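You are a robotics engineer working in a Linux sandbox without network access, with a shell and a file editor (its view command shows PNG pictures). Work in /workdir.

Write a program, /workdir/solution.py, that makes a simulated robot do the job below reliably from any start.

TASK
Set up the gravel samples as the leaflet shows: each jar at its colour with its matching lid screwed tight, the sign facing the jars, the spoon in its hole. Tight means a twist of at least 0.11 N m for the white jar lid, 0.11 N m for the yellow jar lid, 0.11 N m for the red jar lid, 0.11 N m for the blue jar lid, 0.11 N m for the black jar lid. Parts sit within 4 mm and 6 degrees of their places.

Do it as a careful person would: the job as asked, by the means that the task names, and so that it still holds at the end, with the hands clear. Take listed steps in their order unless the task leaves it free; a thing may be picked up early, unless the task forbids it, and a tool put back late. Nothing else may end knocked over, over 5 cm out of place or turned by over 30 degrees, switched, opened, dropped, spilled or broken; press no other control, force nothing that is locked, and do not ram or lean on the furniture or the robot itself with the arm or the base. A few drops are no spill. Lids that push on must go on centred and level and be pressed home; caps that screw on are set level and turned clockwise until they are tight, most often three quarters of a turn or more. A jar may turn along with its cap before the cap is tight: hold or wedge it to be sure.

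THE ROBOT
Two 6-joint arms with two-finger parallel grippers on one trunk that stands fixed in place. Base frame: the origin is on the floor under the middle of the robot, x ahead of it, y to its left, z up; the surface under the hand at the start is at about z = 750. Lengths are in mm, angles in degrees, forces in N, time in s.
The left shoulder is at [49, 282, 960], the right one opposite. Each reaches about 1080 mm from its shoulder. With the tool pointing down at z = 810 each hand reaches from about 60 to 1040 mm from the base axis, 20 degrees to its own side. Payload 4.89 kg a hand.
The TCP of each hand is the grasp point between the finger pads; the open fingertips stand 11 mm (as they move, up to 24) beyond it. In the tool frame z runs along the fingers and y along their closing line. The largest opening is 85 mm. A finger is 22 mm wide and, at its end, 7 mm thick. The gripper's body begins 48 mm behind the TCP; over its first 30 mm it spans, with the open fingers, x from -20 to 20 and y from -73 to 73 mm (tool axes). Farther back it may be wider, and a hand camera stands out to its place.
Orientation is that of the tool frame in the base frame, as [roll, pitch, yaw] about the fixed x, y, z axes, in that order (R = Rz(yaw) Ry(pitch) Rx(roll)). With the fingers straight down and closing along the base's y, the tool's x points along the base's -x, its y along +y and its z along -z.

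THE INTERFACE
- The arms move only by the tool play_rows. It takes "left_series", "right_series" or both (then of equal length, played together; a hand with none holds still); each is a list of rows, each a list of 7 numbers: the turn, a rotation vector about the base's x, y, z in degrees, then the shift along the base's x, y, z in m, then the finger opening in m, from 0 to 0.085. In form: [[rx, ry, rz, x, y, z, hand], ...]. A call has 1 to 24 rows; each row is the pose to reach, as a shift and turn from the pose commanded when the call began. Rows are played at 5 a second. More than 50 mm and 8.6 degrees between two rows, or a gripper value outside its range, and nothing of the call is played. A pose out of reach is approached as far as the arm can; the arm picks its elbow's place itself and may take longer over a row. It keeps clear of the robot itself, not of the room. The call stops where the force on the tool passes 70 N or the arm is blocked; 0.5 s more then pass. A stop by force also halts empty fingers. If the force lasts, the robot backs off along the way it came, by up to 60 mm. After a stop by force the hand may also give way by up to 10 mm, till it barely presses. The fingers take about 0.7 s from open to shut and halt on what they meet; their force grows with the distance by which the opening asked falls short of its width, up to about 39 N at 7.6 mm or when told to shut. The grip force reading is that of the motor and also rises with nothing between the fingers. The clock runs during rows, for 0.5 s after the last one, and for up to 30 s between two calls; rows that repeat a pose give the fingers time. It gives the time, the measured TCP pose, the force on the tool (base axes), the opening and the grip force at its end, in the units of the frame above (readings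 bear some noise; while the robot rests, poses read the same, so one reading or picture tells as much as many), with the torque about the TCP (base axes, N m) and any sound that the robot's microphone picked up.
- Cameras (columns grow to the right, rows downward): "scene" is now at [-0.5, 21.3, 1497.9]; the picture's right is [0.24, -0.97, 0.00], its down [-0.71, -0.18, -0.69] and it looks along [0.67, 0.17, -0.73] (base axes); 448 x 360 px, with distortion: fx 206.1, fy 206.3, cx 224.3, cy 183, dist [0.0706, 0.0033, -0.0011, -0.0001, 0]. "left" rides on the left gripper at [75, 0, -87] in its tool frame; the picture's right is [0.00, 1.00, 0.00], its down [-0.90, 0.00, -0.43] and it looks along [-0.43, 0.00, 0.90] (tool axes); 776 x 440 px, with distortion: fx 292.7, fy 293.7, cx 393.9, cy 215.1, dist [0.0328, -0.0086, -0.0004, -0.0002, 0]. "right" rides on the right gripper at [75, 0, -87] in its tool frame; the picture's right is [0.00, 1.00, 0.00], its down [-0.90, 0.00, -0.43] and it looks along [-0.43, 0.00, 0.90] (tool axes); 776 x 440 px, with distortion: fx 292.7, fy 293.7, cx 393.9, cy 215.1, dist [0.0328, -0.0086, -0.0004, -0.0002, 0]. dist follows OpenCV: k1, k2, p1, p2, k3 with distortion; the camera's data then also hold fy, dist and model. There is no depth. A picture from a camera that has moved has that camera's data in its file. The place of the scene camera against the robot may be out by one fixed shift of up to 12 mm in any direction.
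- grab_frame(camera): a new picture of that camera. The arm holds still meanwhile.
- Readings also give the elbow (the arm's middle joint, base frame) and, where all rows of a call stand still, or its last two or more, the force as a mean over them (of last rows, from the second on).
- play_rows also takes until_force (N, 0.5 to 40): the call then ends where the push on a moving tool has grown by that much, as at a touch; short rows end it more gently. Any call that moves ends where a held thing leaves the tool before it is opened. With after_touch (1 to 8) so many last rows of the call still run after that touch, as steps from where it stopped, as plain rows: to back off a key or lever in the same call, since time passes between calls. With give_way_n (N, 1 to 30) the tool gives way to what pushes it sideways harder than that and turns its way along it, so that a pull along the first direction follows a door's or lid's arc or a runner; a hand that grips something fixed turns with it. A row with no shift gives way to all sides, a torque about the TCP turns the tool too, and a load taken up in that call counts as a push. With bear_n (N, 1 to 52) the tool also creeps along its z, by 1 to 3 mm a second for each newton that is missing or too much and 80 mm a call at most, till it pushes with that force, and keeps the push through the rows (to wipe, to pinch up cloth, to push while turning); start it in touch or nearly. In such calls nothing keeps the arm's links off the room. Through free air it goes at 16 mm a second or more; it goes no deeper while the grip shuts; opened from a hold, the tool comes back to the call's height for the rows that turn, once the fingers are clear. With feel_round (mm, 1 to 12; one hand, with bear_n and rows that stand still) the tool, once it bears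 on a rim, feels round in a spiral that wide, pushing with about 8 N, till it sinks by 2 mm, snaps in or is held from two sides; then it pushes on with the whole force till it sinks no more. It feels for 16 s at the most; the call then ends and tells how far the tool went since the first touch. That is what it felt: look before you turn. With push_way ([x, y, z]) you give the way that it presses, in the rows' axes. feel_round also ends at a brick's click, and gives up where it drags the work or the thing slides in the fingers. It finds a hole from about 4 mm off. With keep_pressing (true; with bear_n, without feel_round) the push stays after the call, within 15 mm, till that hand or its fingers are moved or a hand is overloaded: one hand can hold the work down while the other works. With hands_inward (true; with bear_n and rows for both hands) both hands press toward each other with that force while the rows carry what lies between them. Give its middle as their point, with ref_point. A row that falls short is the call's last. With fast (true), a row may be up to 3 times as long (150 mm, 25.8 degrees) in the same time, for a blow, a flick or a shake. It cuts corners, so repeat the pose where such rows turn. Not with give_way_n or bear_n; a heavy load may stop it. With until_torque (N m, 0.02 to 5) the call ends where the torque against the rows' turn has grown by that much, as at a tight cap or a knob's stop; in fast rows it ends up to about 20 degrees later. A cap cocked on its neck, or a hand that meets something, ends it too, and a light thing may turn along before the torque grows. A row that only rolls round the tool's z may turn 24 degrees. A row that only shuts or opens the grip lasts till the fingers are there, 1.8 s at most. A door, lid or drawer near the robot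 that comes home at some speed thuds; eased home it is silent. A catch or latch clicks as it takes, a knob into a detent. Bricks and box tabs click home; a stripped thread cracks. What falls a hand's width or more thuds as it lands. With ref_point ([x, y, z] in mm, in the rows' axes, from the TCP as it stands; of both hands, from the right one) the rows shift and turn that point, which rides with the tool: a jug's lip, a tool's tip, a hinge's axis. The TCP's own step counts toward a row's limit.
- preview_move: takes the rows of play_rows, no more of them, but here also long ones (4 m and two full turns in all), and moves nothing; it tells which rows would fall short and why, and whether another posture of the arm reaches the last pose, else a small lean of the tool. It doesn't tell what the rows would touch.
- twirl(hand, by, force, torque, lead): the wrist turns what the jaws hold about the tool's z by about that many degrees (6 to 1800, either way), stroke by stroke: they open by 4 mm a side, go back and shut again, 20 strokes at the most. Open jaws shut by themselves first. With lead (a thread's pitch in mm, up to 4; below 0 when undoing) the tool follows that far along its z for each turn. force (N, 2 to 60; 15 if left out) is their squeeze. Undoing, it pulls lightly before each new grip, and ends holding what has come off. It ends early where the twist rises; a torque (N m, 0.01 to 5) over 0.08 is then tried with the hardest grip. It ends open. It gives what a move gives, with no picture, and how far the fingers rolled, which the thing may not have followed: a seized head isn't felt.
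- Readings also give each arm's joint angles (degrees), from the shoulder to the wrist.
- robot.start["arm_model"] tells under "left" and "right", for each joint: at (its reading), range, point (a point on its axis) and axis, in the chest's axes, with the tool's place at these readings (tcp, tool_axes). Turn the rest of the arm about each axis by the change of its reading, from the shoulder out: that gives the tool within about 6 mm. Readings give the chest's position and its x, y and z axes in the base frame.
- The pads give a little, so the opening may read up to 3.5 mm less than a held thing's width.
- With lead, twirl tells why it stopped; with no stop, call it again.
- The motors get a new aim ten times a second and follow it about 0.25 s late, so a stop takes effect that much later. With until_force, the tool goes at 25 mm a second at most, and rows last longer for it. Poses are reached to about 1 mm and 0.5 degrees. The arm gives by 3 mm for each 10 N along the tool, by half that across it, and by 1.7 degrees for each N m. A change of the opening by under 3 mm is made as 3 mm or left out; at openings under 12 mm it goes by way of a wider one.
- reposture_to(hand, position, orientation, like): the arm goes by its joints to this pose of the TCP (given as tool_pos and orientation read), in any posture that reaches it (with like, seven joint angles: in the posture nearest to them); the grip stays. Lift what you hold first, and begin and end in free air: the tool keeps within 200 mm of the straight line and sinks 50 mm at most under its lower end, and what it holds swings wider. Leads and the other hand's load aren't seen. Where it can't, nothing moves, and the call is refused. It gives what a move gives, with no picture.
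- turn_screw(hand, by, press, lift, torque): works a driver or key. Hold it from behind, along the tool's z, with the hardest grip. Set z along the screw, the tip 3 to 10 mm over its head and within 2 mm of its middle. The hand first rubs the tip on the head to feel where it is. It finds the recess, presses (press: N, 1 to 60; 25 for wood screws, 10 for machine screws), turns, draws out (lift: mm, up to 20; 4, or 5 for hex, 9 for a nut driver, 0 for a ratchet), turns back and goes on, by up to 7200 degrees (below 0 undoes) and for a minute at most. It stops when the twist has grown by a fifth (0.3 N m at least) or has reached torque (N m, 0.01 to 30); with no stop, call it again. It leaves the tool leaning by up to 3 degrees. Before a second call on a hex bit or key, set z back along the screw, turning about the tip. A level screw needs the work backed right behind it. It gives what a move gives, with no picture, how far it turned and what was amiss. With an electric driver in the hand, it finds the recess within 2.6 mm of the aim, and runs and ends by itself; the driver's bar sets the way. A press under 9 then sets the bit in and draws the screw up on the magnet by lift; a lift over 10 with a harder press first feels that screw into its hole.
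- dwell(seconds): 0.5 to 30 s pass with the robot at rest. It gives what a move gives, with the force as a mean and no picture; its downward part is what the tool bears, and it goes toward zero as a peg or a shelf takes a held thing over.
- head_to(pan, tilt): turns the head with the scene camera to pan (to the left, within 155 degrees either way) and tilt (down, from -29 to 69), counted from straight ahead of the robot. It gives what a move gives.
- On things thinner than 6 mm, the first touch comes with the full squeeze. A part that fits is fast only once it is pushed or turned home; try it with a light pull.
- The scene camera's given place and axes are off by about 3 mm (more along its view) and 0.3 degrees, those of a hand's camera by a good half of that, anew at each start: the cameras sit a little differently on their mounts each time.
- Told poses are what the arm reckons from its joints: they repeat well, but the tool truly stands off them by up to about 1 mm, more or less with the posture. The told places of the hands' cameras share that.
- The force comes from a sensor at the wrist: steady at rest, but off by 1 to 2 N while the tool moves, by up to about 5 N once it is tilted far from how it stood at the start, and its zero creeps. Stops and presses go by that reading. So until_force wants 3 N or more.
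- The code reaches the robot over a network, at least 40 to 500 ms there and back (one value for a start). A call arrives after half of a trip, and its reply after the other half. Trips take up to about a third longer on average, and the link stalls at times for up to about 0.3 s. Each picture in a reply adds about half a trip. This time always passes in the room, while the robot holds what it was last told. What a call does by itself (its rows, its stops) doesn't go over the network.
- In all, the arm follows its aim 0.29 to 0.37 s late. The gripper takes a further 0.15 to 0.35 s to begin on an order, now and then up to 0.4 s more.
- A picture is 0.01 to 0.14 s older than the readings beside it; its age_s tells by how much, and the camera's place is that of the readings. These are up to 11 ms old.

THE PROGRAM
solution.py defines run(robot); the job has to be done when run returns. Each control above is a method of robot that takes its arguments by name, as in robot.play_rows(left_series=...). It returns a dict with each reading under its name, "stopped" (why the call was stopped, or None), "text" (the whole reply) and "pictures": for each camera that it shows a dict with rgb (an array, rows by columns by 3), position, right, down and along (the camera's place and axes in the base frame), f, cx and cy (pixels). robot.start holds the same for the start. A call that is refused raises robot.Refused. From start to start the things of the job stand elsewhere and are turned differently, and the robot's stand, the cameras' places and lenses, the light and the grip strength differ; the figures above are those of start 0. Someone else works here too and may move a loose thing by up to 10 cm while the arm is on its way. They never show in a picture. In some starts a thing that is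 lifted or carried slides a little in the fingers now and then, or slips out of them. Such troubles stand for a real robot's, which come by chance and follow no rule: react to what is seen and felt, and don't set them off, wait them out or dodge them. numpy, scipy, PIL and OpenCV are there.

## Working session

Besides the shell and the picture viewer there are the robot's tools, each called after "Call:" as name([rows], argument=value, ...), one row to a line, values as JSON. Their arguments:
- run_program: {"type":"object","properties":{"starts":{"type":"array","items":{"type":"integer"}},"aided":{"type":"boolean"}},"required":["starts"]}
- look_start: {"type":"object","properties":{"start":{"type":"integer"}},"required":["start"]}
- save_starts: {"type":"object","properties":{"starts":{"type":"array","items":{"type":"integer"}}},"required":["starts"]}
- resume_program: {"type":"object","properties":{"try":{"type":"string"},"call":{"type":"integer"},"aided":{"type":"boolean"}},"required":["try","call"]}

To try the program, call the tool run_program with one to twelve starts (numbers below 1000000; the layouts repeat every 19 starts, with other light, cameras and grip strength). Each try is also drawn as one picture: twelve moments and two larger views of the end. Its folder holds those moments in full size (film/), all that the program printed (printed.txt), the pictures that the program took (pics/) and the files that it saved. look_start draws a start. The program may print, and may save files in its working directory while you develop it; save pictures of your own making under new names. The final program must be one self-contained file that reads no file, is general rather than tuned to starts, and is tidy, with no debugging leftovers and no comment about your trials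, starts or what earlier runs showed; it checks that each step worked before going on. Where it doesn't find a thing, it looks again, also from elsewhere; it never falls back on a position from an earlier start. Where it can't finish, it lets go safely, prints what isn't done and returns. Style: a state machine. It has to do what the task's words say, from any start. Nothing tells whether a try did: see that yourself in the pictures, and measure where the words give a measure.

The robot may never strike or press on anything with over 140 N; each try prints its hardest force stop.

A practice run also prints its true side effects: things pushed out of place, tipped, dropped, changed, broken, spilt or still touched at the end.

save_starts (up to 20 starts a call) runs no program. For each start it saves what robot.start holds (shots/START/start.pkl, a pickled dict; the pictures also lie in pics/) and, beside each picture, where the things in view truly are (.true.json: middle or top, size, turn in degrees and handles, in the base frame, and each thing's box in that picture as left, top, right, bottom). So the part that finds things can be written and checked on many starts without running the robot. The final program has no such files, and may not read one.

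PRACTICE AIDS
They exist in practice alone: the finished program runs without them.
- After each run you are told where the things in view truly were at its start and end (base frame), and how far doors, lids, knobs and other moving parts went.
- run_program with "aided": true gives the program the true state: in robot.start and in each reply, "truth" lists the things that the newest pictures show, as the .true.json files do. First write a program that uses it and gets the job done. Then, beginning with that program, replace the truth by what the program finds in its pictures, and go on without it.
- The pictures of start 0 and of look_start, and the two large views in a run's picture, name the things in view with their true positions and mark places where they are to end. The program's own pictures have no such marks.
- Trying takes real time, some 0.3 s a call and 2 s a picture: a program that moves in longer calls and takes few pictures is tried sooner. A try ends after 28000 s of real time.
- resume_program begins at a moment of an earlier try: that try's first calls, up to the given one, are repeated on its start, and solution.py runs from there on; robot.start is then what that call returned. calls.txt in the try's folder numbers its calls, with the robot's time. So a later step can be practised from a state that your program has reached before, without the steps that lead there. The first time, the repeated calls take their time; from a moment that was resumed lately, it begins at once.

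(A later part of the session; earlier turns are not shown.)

View /workdir/pics/all_scene.png

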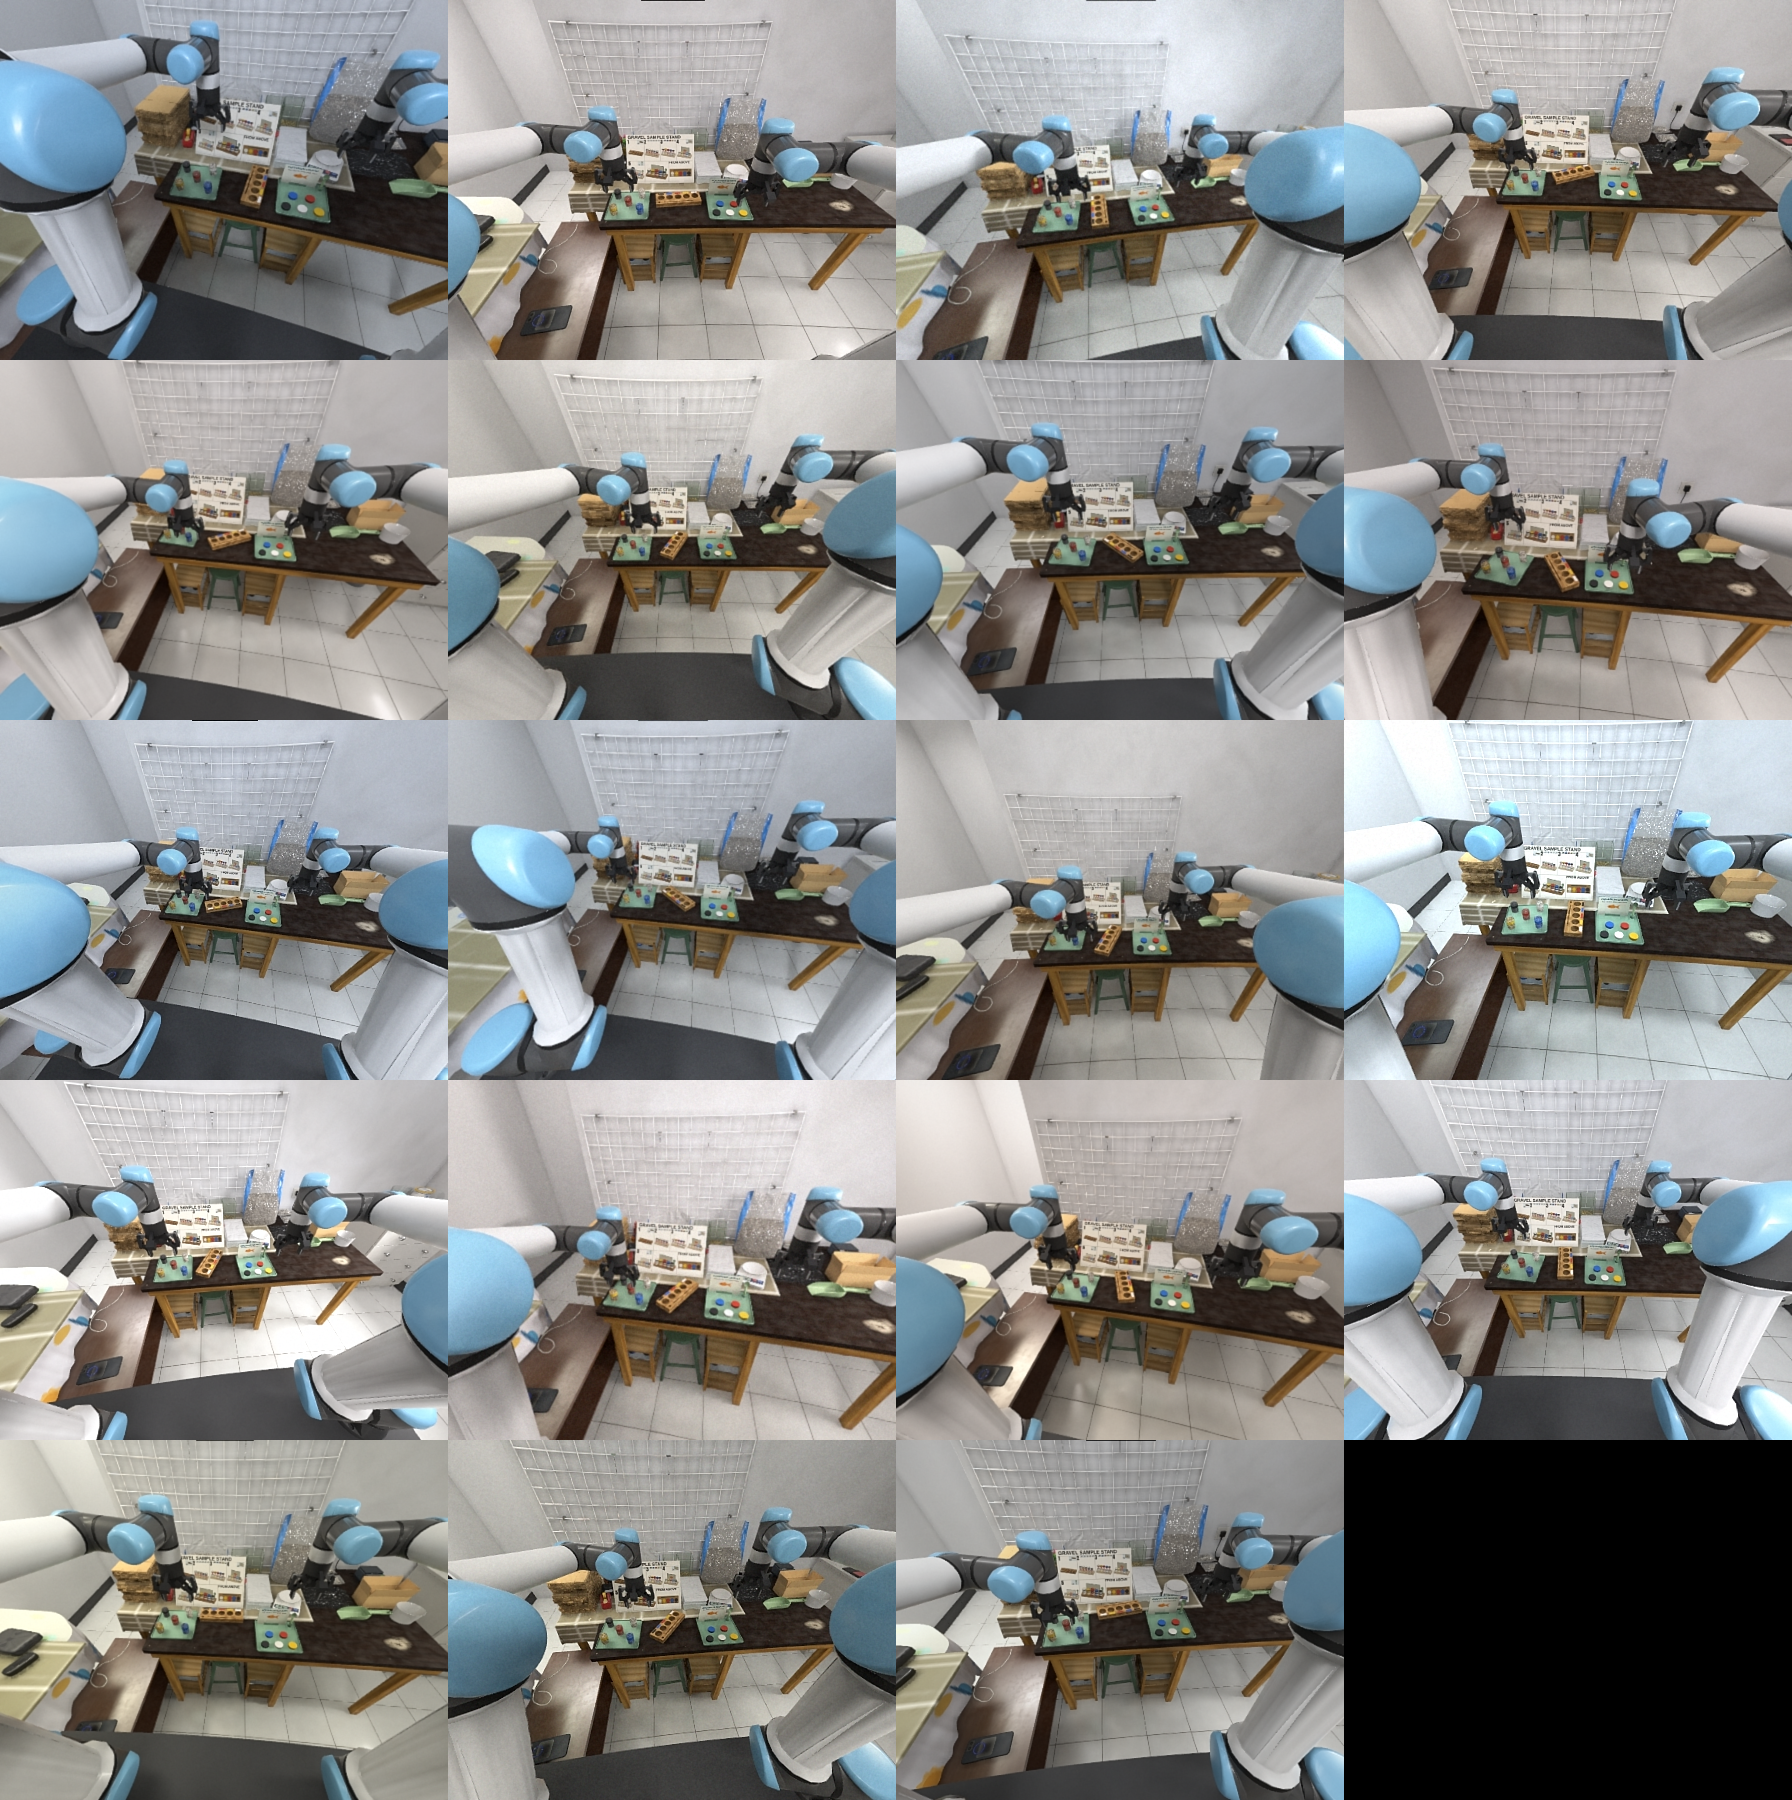

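```bash
cd /workdir; mkdir -p dev; cat > dev/base.py <<'E'
import numpy as np, pickle, cv2
from scipy.spatial.transform import Rotation as Rot
DOWN = np.diag([-1.0, 1.0, -1.0])
CAM = np.array([75.0, 0, -87.0])
def Rz(a): return Rot.from_euler('z', a, degrees=True).as_matrix()
def Ry(a): return Rot.from_euler('y', a, degrees=True).as_matrix()
def Rx(a): return Rot.from_euler('x', a, degrees=True).as_matrix()
def tool(yaw=0, lean=0, roll=0): return Rz(yaw) @ Ry(-lean) @ DOWN @ Rz(roll)
class Bot:
    def __init__(s, robot):
        s.r = robot; s.last = robot.start; s.n = 0
        s.grip = {h: min(85., robot.start[h+'_grip_width']) for h in ('left','right')}
    def pose(s, h):
        return np.array(s.last[h+'_tool_pos'], float), Rot.from_euler('xyz', s.last[h+'_orientation'], degrees=True).as_matrix()
    def say(s, tag, h):
        l = s.last
        print(tag, 't', l['time'], l[h+'_tool_pos'], l[h+'_orientation'], 'F', l[h+'_force'], 'M', l[h+'_moment'], 'w', l[h+'_grip_width'], l[h+'_finger_force'], 'q', l[h+'_joint angles'], l['stopped'])
    def move(s, h, p=None, R=None, grip=None, step=40, rstep=8, hold=0, **kw):
        p0, R0 = s.pose(h)
        p = p0 if p is None else np.array(p, float); R = R0 if R is None else R
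        if grip is not None: s.grip[h] = grip
        rv = Rot.from_matrix(R @ R0.T).as_rotvec(degrees=True); d = p - p0
        n = int(max(1, np.ceil(np.linalg.norm(d)/step), np.ceil(np.linalg.norm(rv)/rstep)))
        fr = [(i+1)/n for i in range(n)] + [1.0]*hold
        f0 = 0
        while fr:
            c, fr = fr[:24], fr[24:]
            rows = [[*(rv*(f-f0)), *(d*(f-f0)/1000), s.grip[h]/1000] for f in c]
            f0 = c[-1]
            s.last = s.r.play_rows(**{h+'_series': [[float(x) for x in r] for r in rows]}, **kw)
            if s.last['stopped']: break
        return s.last
    def rel(s, h, d, **kw):
        return s.move(h, s.pose(h)[0] + np.array(d, float), **kw)
    def snap(s, cam, name):
        r = s.r.grab_frame(camera=cam)
        pic = dict(r['pictures'][cam]); pic['truth'] = r.get('truth')
        pic['read'] = {k: v for k, v in r.items() if k not in ('pictures', 'truth')}
        pickle.dump(pic, open(name+'.pkl', 'wb'))
        return pic
    def look(s, h, at, dist, yaw, lean, name, off=12):
        R = tool(yaw, lean)
        v = R @ np.array([-np.sin(np.radians(off)), 0, np.cos(np.radians(off))])
        c = np.array(at, float) - v*dist
        s.move(h, c - R @ CAM, R, hold=1); s.say(name, h)
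        return s.snap(h, name)
E
cat > dev/e1.py <<'E'
def run(robot):
    b = Bot(robot)
    print(robot.start['truth'])
    b.look('left', [960,205,900], 290, 0, 45, 'leaf0')
    print(b.last['text']); print(b.last.keys(), b.last.get('pictures',{}).keys())
    b.look('left', [960,270,930], 190, 0, 50, 'leaf1')
    b.look('left', [960,140,930], 190, 0, 50, 'leaf2')
    b.look('left', [945,140,840], 200, 0, 35, 'leaf3')
    b.look('left', [945,270,840], 200, 0, 35, 'leaf4')
    b.look('left', [660,332,824], 230, 0, 0, 'jars')
    b.look('left', [695,45,778], 280, 0, 0, 'stand0')
    b.look('left', [695,45,778], 200, -90, 0, 'stand1', off=5)
    b.look('left', [695,45,778], 230, -90, 35, 'stand2')
    b.move('left', [600,300,1050], tool())
    b.look('right', [660,-170,767], 280, 0, 0, 'lids')
    b.look('right', [750,-190,800], 220, 0, 40, 'sign0')
    b.look('right', [745,-252,806], 170, 0, 45, 'spoon0')
    b.move('right', [680,-280,980], tool(40,40))
    b.look('right', [745,-252,806], 170, 80, 40, 'spoon1')
    b.move('right', [700,-280,980], tool(0,0))
    b.look('right', [750,-190,800], 220, 0, 0, 'sign1', off=0)
E
cat dev/base.py dev/e1.py > solution.py
```

```text
(no output)
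```

Call:
run_program(starts=[0], aided=true)

```text
start 0: the program ran to its end; ended at 40 s after 31 calls; force stops 0; side effects: none; picture: runs/003_start0/film.png
truly, at the start (base frame, mm): wooden sample stand middle [695.0, 45.0, 764.0], turned -4.0 degrees; white gravel jar middle [728.0, 270.0, 789.0], turned -85.0 degrees; yellow gravel jar middle [592.0, 394.0, 789.0], turned -85.0 degrees; red gravel jar middle [660.0, 332.0, 789.0], turned -85.0 degrees; blue gravel jar middle [605.0, 258.0, 789.0], turned -85.0 degrees; black gravel jar middle [715.0, 405.0, 789.0], turned -85.0 degrees; gravel sign middle [751.0, -150.0, 816.0], turned -90.0 degrees; green sample spoon middle [745.0, -252.0, 806.0], turned -90.0 degrees; white jar lid middle [602.0, -170.0, 761.0], turned -90.0 degrees; yellow jar lid middle [602.0, -238.0, 761.0], turned -90.0 degrees; red jar lid middle [670.0, -205.0, 761.0], turned -90.0 degrees; blue jar lid middle [670.0, -130.0, 761.0], turned -90.0 degrees; black jar lid middle [602.0, -102.0, 761.0], turned -90.0 degrees; lid tray middle [670.0, -170.0, 760.0], turned -90.0 degrees; tare key middle [844.0, -315.0, 777.0], slid to -0.0 (shut 0.0, open 2.0); on/off key middle [853.0, -287.0, 777.0], slid to -0.0 (shut 0.0, open 2.0)
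truly, at the end (base frame, mm): wooden sample stand middle [695.0, 45.0, 764.0], turned -4.0 degrees; white gravel jar middle [728.0, 270.0, 789.0], turned -85.0 degrees; yellow gravel jar middle [592.0, 394.0, 789.0], turned -85.0 degrees; red gravel jar middle [660.0, 332.0, 789.0], turned -85.0 degrees; blue gravel jar middle [605.0, 258.0, 789.0], turned -85.0 degrees; black gravel jar middle [715.0, 405.0, 789.0], turned -85.0 degrees; gravel sign middle [751.0, -150.0, 816.0], turned -90.0 degrees; green sample spoon middle [745.0, -252.0, 806.0], turned -90.0 degrees; white jar lid middle [602.0, -170.0, 761.0], turned -90.0 degrees; yellow jar lid middle [602.0, -238.0, 761.0], turned -90.0 degrees; red jar lid middle [670.0, -205.0, 761.0], turned -90.0 degrees; blue jar lid middle [670.0, -130.0, 761.0], turned -90.0 degrees; black jar lid middle [602.0, -102.0, 761.0], turned -90.0 degrees; on/off key middle [853.0, -287.0, 777.0], slid to -0.0 (shut 0.0, open 2.0); tare key middle [844.0, -315.0, 777.0], slid to -0.0 (shut 0.0, open 2.0); digital scale middle [921.0, -285.0, 769.0], turned -109.0 degrees
truly, parts that move: tare key slides from 0 (shut) to 2 (open) mm: -0 at the start, -0 to -0 on the way, -0 at the end; on/off key slides from 0 (shut) to 2 (open) mm: -0 at the start, -0 to -0 on the way, -0 at the end; tape roll turns from 0 (shut) to 360 (open) degrees: 0 at the start, 0 to 0 on the way, 0 at the end
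', 'text', 'time', 'left_tool_pos', 'left_orientation', 'left_force', 'left_moment', 'left_grip_width', 'left_finger_force', 'left_joint angles', 'left_elbow', 'right_tool_pos', 'right_orientation', 'right_force', 'right_moment', 'right_grip_width', 'right_finger_force', 'right_joint angles', 'right_elbow', "left joints allow a turn about the tool's z of", 'chest position', 'chest axes', 'head pan, tilt', 'truth', 'pictures']) dict_keys([])
leaf1 t 3.9 [906.5, 270.4, 1020.9] [179.7, 50.0, 179.8] F [0.0, -2.7, 0.1] M [0.3, -0.06, 0.26] w 85.2 0.1 q [1.4, 37.8, 0.0, 82.1, 169.9, 91.2, 0.8] None
leaf2 t 6.0 [907.4, 139.4, 1021.1] [-179.6, 50.1, -179.6] F [-0.1, -2.5, -0.2] M [0.28, -0.1, 0.24] w 85.2 0.1 q [12.2, 42.7, 0.0, 73.2, 165.4, 99.2, 8.2] None
leaf3 t 7.6 [910.1, 140.5, 947.9] [-179.8, 35.2, -179.8] F [0.1, -1.7, 0.2] M [0.24, 0.01, 0.12] w 85.2 0.0 q [11.3, 47.2, 0.0, 67.0, 148.8, 96.5, 9.5] None
leaf4 t 9.6 [910.7, 270.1, 948.5] [179.7, 34.7, 179.5] F [0.2, -2.6, 0.1] M [0.34, -0.01, 0.19] w 85.2 0.0 q [1.3, 42.5, 0.0, 75.3, 152.6, 90.7, 0.6] None
jars t 12.1 [687.0, 332.1, 961.6] [-180.0, 0.1, -179.8] F [0.6, -0.4, 0.4] M [0.06, 0.09, 0.0] w 85.2 0.2 q [-4.2, 21.7, 0.0, 91.1, 112.9, 90.0, -4.0] None
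stand0 t 14.9 [711.6, 45.2, 964.6] [179.9, 0.0, -179.8] F [1.0, 0.1, 0.0] M [0.0, 0.15, 0.0] w 85.2 0.1 q [19.7, 37.5, 0.0, 65.9, 103.3, 90.1, 19.9] None
stand1 t 18.5 [695.5, -13.1, 890.7] [180.0, 0.1, 89.6] F [0.4, 0.0, 0.3] M [-0.01, 0.06, 0.02] w 85.2 0.1 q [24.2, 43.0, 0.0, 67.6, 110.7, 90.0, -66.2] None
stand2 t 20.8 [695.0, 102.2, 907.2] [-179.9, 35.0, 90.0] F [-0.7, -1.0, 0.8] M [0.18, -0.15, 0.08] w 85.2 0.0 q [4.1, 31.7, 0.0, 92.7, 127.0, 55.1, -85.1] None
lids t 26.0 [676.8, -170.0, 953.6] [-180.0, 0.0, -180.0] F [0.1, -0.5, 0.3] M [0.06, 0.02, 0.01] w 85.2 0.1 q [10.4, 26.2, 0.0, 85.6, 111.9, 90.0, 10.5] None
sign0 t 28.2 [689.9, -189.8, 917.1] [179.9, 39.8, -180.0] F [-0.2, 2.2, 1.2] M [-0.24, 0.12, -0.21] w 85.2 0.1 q [11.1, 25.7, 0.0, 115.0, 180.0, 96.9, 8.5] None
spoon0 t 29.8 [716.8, -252.6, 890.4] [180.0, 45.3, -179.8] F [0.4, 2.5, 1.2] M [-0.27, 0.21, -0.28] w 85.2 0.1 q [3.9, 31.1, 0.0, 117.3, 193.7, 92.7, 2.6] None
spoon1 t 34.2 [741.8, -272.6, 891.4] [179.5, 40.2, -100.0] F [-0.6, -0.3, 0.7] M [-0.04, -0.05, -0.07] w 85.2 0.2 q [-12.4, 32.8, 0.0, 94.3, 124.5, 49.9, -93.5] None
sign1 t 39.7 [824.8, -189.5, 933.1] [-179.9, -0.1, -180.0] F [0.3, 0.0, 0.1] M [0.01, 0.06, 0.0] w 85.2 0.1 q [7.1, 45.8, 0.0, 56.1, 101.8, 90.1, 7.2] None
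```

```bash
cd /workdir; ls runs/003_start0 runs/003_start0/pics; cat runs/003_start0/calls.txt | head -8; sed -n 2,30p runs/003_start0/printed.txt | cut -c1-600
cat > dev/show.py <<'E'
import sys,pickle,cv2,numpy as np
# show.py out scale rot cols files...
out,sc,rot,cols=sys.argv[1],float(sys.argv[2]),int(sys.argv[3]),int(sys.argv[4])
ims=[]
for f in sys.argv[5:]:
    im=pickle.load(open(f,'rb'))['rgb'][:,:,::-1] if f.endswith('pkl') else cv2.imread(f)
    if rot: im=im[::-1,::-1]
    im=cv2.resize(np.ascontiguousarray(im),None,fx=sc,fy=sc,interpolation=cv2.INTER_CUBIC if sc>1 else cv2.INTER_AREA)
    cv2.putText(im,f.split('/')[-1],(4,14),0,0.5,(0,255,255),1)
    ims.append(im)
H=max(i.shape[0] for i in ims);W=max(i.shape[1] for i in ims)
ims=[cv2.copyMakeBorder(i,0,H-i.shape[0],0,W-i.shape[1],0) for i in ims]
while len(ims)%cols: ims.append(np.zeros_like(ims[0]))
cv2.imwrite('/workdir/pics/'+out+'.png',np.vstack([np.hstack(ims[i:i+cols]) for i in range(0,len(ims),cols)]))
E
R=runs/003_start0; python3 dev/show.py a 2 1 1 $R/leaf0.pkl;  python3 dev/show.py b 1.25 1 2 $R/leaf1.pkl $R/leaf2.pkl $R/leaf4.pkl $R/leaf3.pkl
```

```text
runs/003_start0:
calls.txt
film
film.png
jars.pkl
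leaf0.pkl
leaf1.pkl
leaf2.pkl
leaf3.pkl
leaf4.pkl
lids.pkl
pics
printed.txt
sign0.pkl
sign1.pkl
solution.py
spoon0.pkl
spoon1.pkl
stand0.pkl
stand1.pkl
stand2.pkl

runs/003_start0/pics:
000_left.json
000_left.png
000_right.json
000_right.png
000_scene.json
000_scene.png
002_left.json
002_left.png
004_left.json
004_left.png
007_left.json
007_left.png
009_left.json
009_left.png
011_left.json
011_left.png
014_left.json
014_left.png
016_left.json
016_left.png
019_left.json
019_left.png
021_left.json
021_left.png
025_right.json
025_right.png
027_right.json
027_right.png
030_right.json
030_right.png
033_right.json
033_right.png
037_right.json
037_right.png
1 2.1 s play_rows
2 2.3 s grab_frame
3 3.9 s play_rows
4 4.1 s grab_frame
5 6.0 s play_rows
6 6.1 s grab_frame
7 7.6 s play_rows
8 7.8 s grab_frame
leaf0 t 2.1 [831.3, 205.1, 1049.2] [-180.0, 44.9, -180.0] F [-0.2, -2.3, -0.3] M [0.28, -0.11, 0.2] w 85.2 0.0 q [7.6, 28.9, 0.0, 88.8, 162.3, 95.3, 5.4] None
time: 2.1
left_tool_pos: [831.3, 205.1, 1049.2]
left_orientation: [-180.0, 44.9, -180.0]
left_force: [-0.2, -2.3, -0.3]
left_moment: [0.28, -0.11, 0.2]
left_grip_width: 85.2
left_finger_force: 0.0
left_joint angles: [7.6, 28.9, 0.0, 88.8, 162.3, 95.3, 5.4]
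left_elbow: [261.9, 386.1, 1332.0]
right_tool_pos: [650.0, -269.2, 1035.5]
right_orientation: [-180.0, 0.1, -180.0]
right_force: [-0.2, 0.4, -0.3]
right_moment: [-0.05, -0.03, 0.02]
right_grip_width: 85.2
right_finger_force: 0.1
right_joint angles: [1.6, 15.4, 0.0, 88.3, 103.7, 90.0, 1.6]
right_elbow: [172.8, -410.1, 1370.2]
left joints allow a turn about the tool's z of: [180.0, -170.0]
chest position: [-0.2, 0.1, 960.0]
chest axes: [[1.0, -0.0001, 0.0001], [0.0001, 1.0, -0.0001], [-0.0001, 0.0001, 1.0]]
head pan, tilt: [14.0, 46.7]
dict_keys(['stopped', 'text', 'time', 'left_tool_pos', 'left_orientation', 'left_force', 'left_moment', 'left_grip_width', 'left_finger_force', 'left_joint angles', 'left_elbow', 'right_tool_pos', 'right_orientation', 'right_force', 'right_moment', 'right_grip_width', 'right_finger_force', 'right_joint angles', 'right_elbow', "left joints allow a turn about the tool's z of", 'chest position', 'chest axes', 'head pan, tilt', 'truth', 'pictures']) dict_keys([])
leaf1 t 3.9 [906.5, 270.4, 1020.9] [179.7, 50.0, 179.8] F [0.0, -2.7, 0.1] M [0.3, -0.06, 0.26] w 85.2 0.1 q [1.4, 37.8, 0.0, 82.1, 169.9, 91.2, 0.8] None
leaf2 t 6.0 [907.4, 139.4, 1021.1] [-179.6, 50.1, -179.6] F [-0.1, -2.5, -0.2] M [0.28, -0.1, 0.24] w 85.2 0.1 q [12.2, 42.7, 0.0, 73.2, 165.4, 99.2, 8.2] None
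leaf3 t 7.6 [910.1, 140.5, 947.9] [-179.8, 35.2, -179.8] F [0.1, -1.7, 0.2] M [0.24, 0.01, 0.12] w 85.2 0.0 q [11.3, 47.2, 0.0, 67.0, 148.8, 96.5, 9.5] None
leaf4 t 9.6 [910.7, 270.1, 948.5] [179.7, 34.7, 179.5] F [0.2, -2.6, 0.1] M [0.34, -0.01, 0.19] w 85.2 0.0 q [1.3, 42.5, 0.0, 75.3, 152.6, 90.7, 0.6] None
jars t 12.1 [687.0, 332.1, 961.6] [-180.0, 0.1, -179.8] F [0.6, -0.4, 0.4] M [0.06, 0.09, 0.0] w 85.2 0.2 q [-4.2, 21.7, 0.0, 91.1, 112.9, 90.0, -4.0] None
stand0 t 14.9 [711.6, 45.2, 964.6] [179.9, 0.0, -179.8] F [1.0, 0.1, 0.0] M [0.0, 0.15, 0.0] w 85.2 0.1 q [19.7, 37.5, 0.0, 65.9, 103.3, 90.1, 19.9] None
```

View /workdir/pics/a.png

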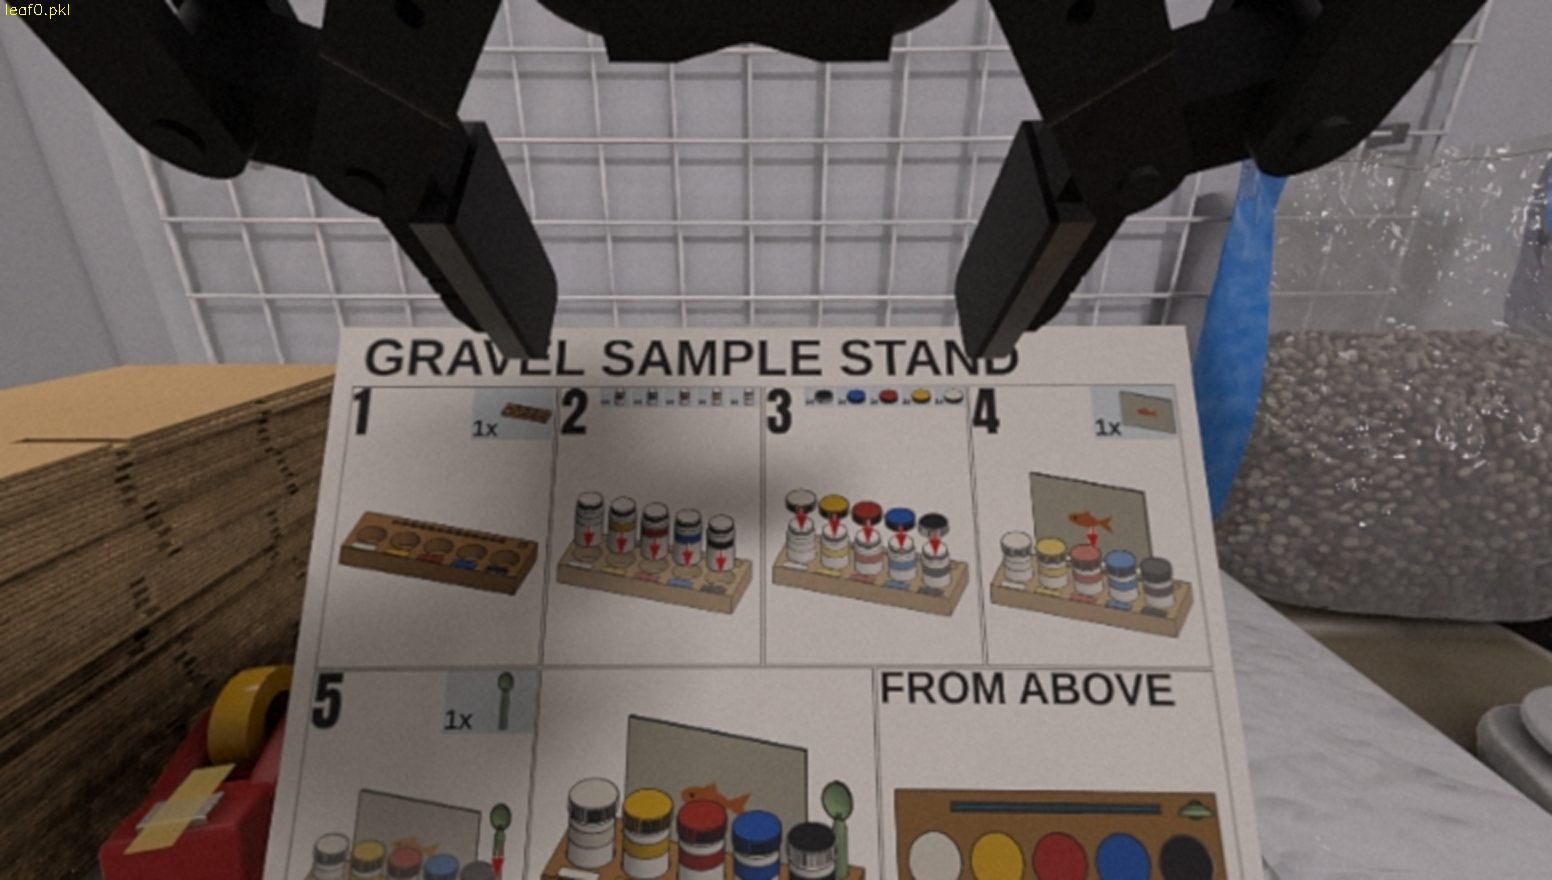

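View /workdir/pics/b.png

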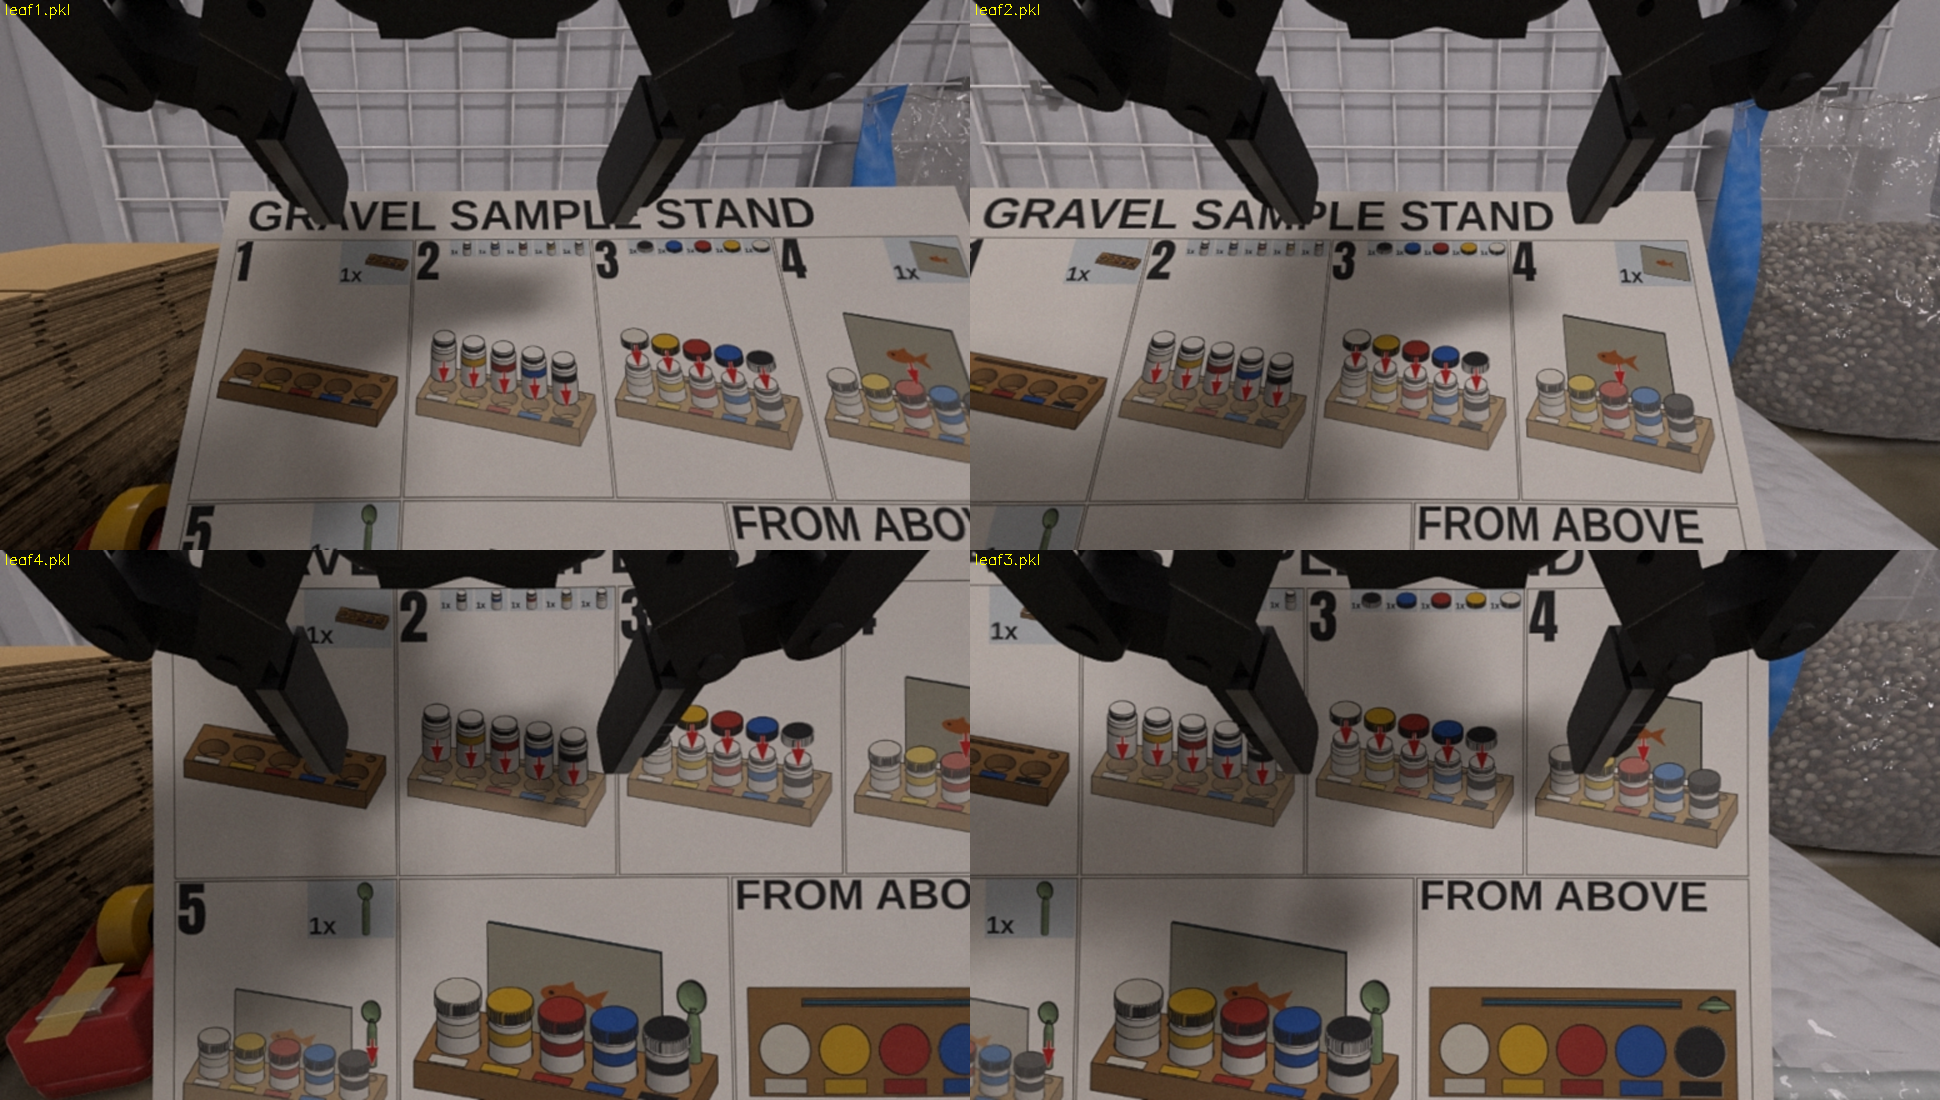

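```bash
cd /workdir; R=runs/003_start0; python3 dev/show.py a 1.25 1 2 $R/jars.pkl $R/stand0.pkl $R/stand1.pkl $R/stand2.pkl;  python3 dev/show.py b 1.25 1 2 $R/sign0.pkl $R/sign1.pkl $R/spoon0.pkl $R/spoon1.pkl
```

```text
(no output)
```

View /workdir/pics/a.png

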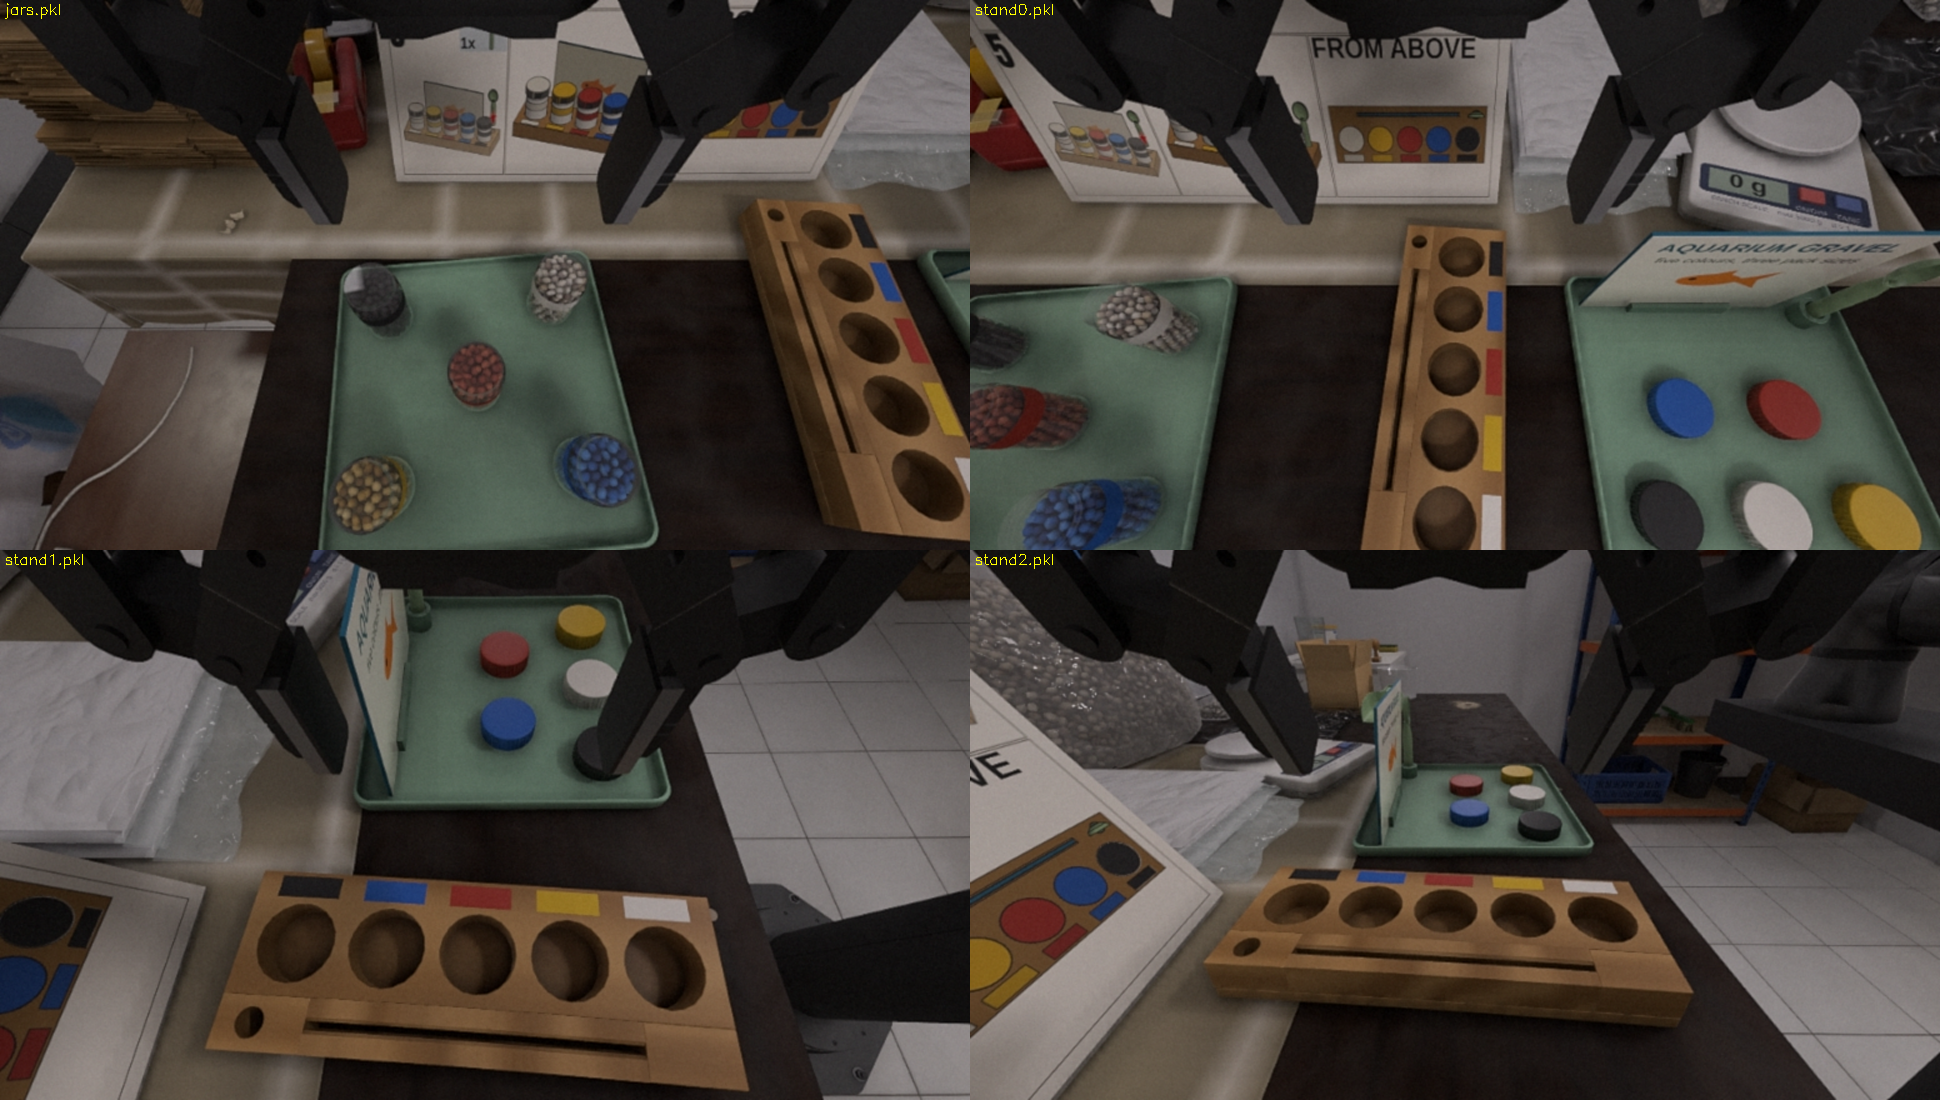

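View /workdir/pics/b.png

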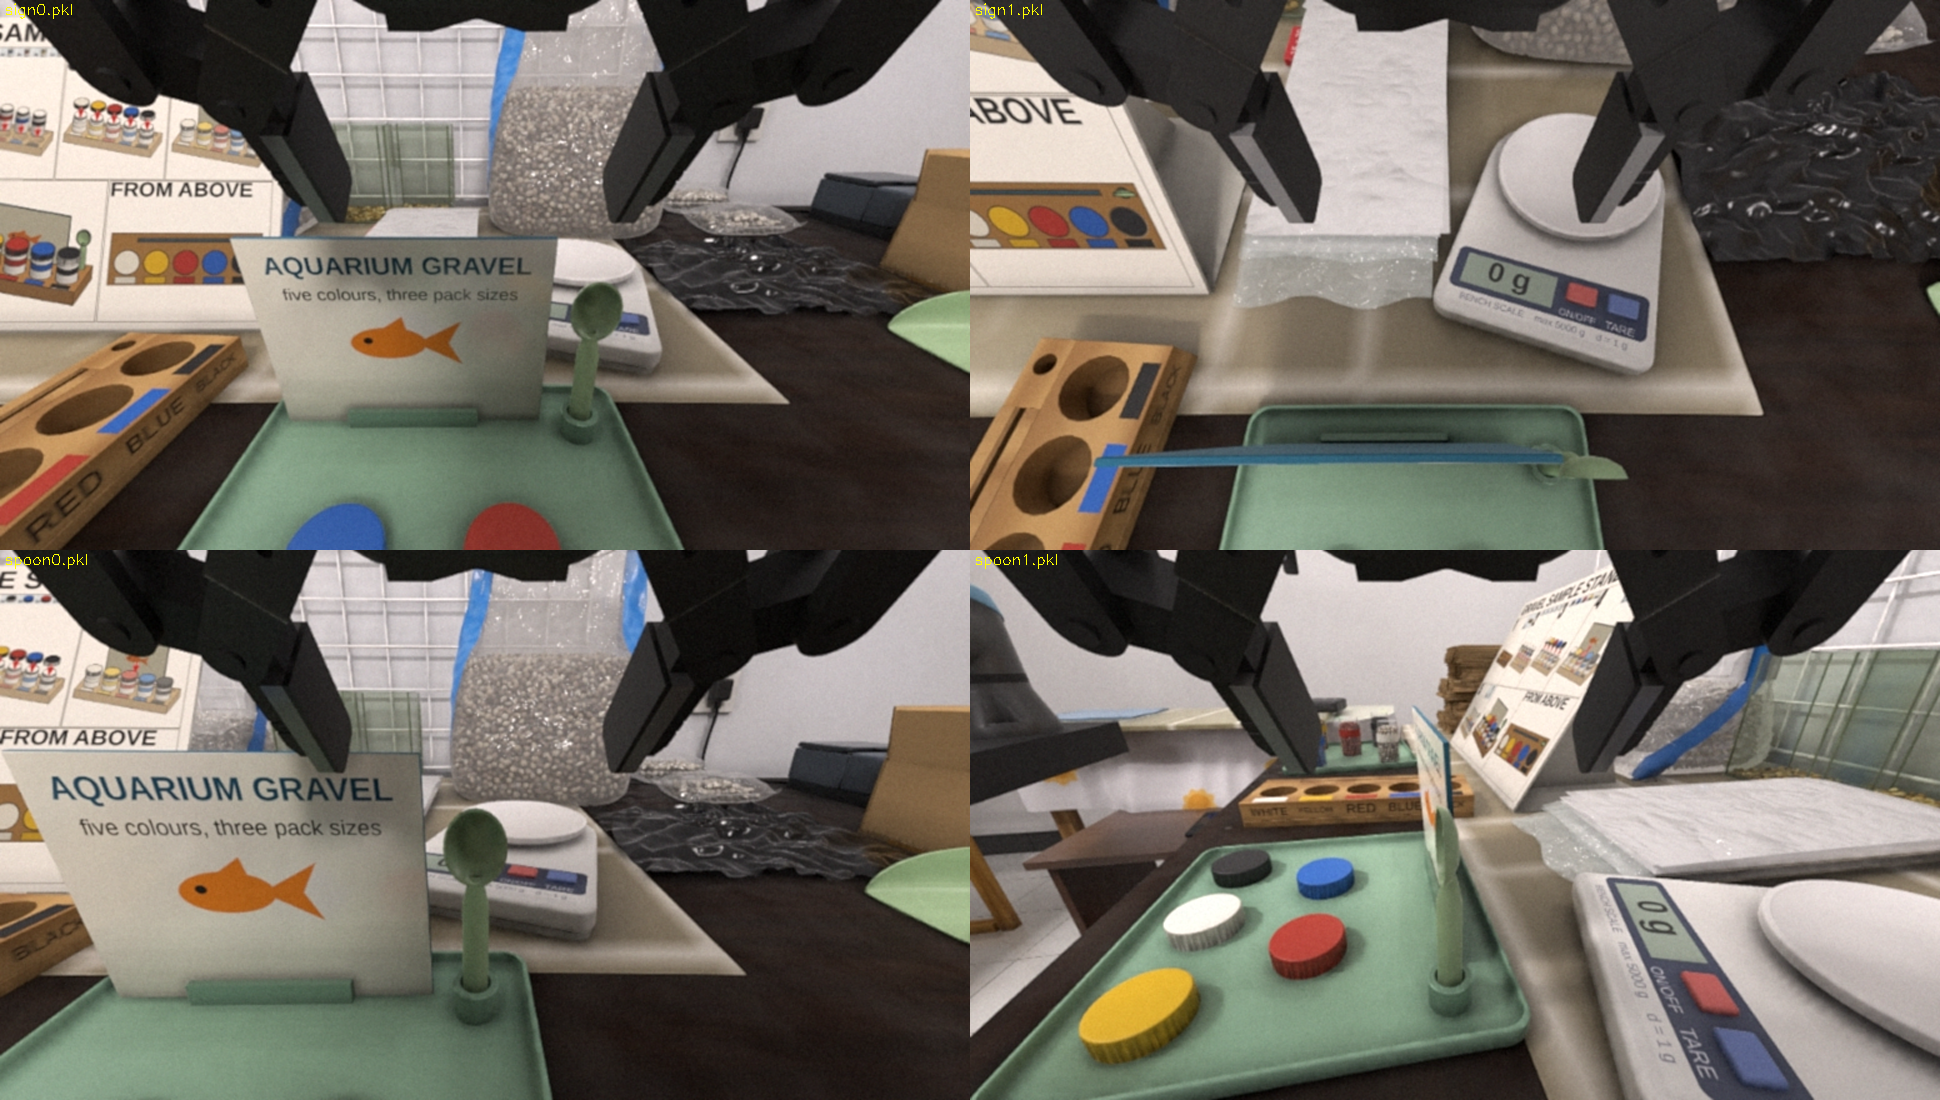

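```bash
cd /workdir; cat > dev/vis0.py <<'E'
import numpy as np, cv2, pickle
def load(f): return pickle.load(open(f,'rb'))
def project(pic,P):
    d=np.asarray(P,float)-pic['position']
    z=d@pic['along']; x=d@pic['right']/z; y=d@pic['down']/z
    k1,k2,p1,p2,k3=pic['dist']; r2=x*x+y*y; g=1+r2*(k1+r2*(k2+r2*k3))
    xd=x*g+2*p1*x*y+p2*(r2+2*x*x); yd=y*g+p1*(r2+2*y*y)+2*p2*x*y
    return np.stack([pic['f']*xd+pic['cx'],pic['fy']*yd+pic['cy']],-1)
def plane(pic,o,ex,ey,w,h,s,grid=10):
    u,v=np.meshgrid(np.arange(-w*s,w*s+1)/s,-np.arange(-h*s,h*s+1)/s)
    P=np.array(o,float)+u[...,None]*np.array(ex)+v[...,None]*np.array(ey)
    uv=project(pic,P).astype(np.float32)
    im=cv2.remap(np.ascontiguousarray(pic['rgb'][:,:,::-1]),uv[...,0],uv[...,1],cv2.INTER_CUBIC)
    if grid:
        for a in range(-(w//grid)*grid,w+1,grid):
            for b in range(-(h//grid)*grid,h+1,grid):
                cv2.circle(im,(int((a+w)*s),int((h-b)*s)),2 if (a%50==0 and b%50==0) else 1,(0,255,0) if a and b else (255,255,0),-1)
    return im
E
python3 - <<'E'
import sys; sys.path.insert(0,'dev')
from vis0 import *
R='runs/003_start0/'
a=np.radians(-4); ex=[np.cos(a),np.sin(a),0]; ey=[-np.sin(a),np.cos(a),0]
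ims=[plane(load(R+n+'.pkl'),[695,45,778],ex,ey,135,52,6) for n in ['stand1','stand0']]
cv2.imwrite('pics/a.png',np.clip(np.vstack(ims)*1.5,0,255))
E
```

```text
[ WARN:0@0.283] global loadsave.cpp:1063 imwrite_ Unsupported depth image for selected encoder is fallbacked to CV_8U.
```

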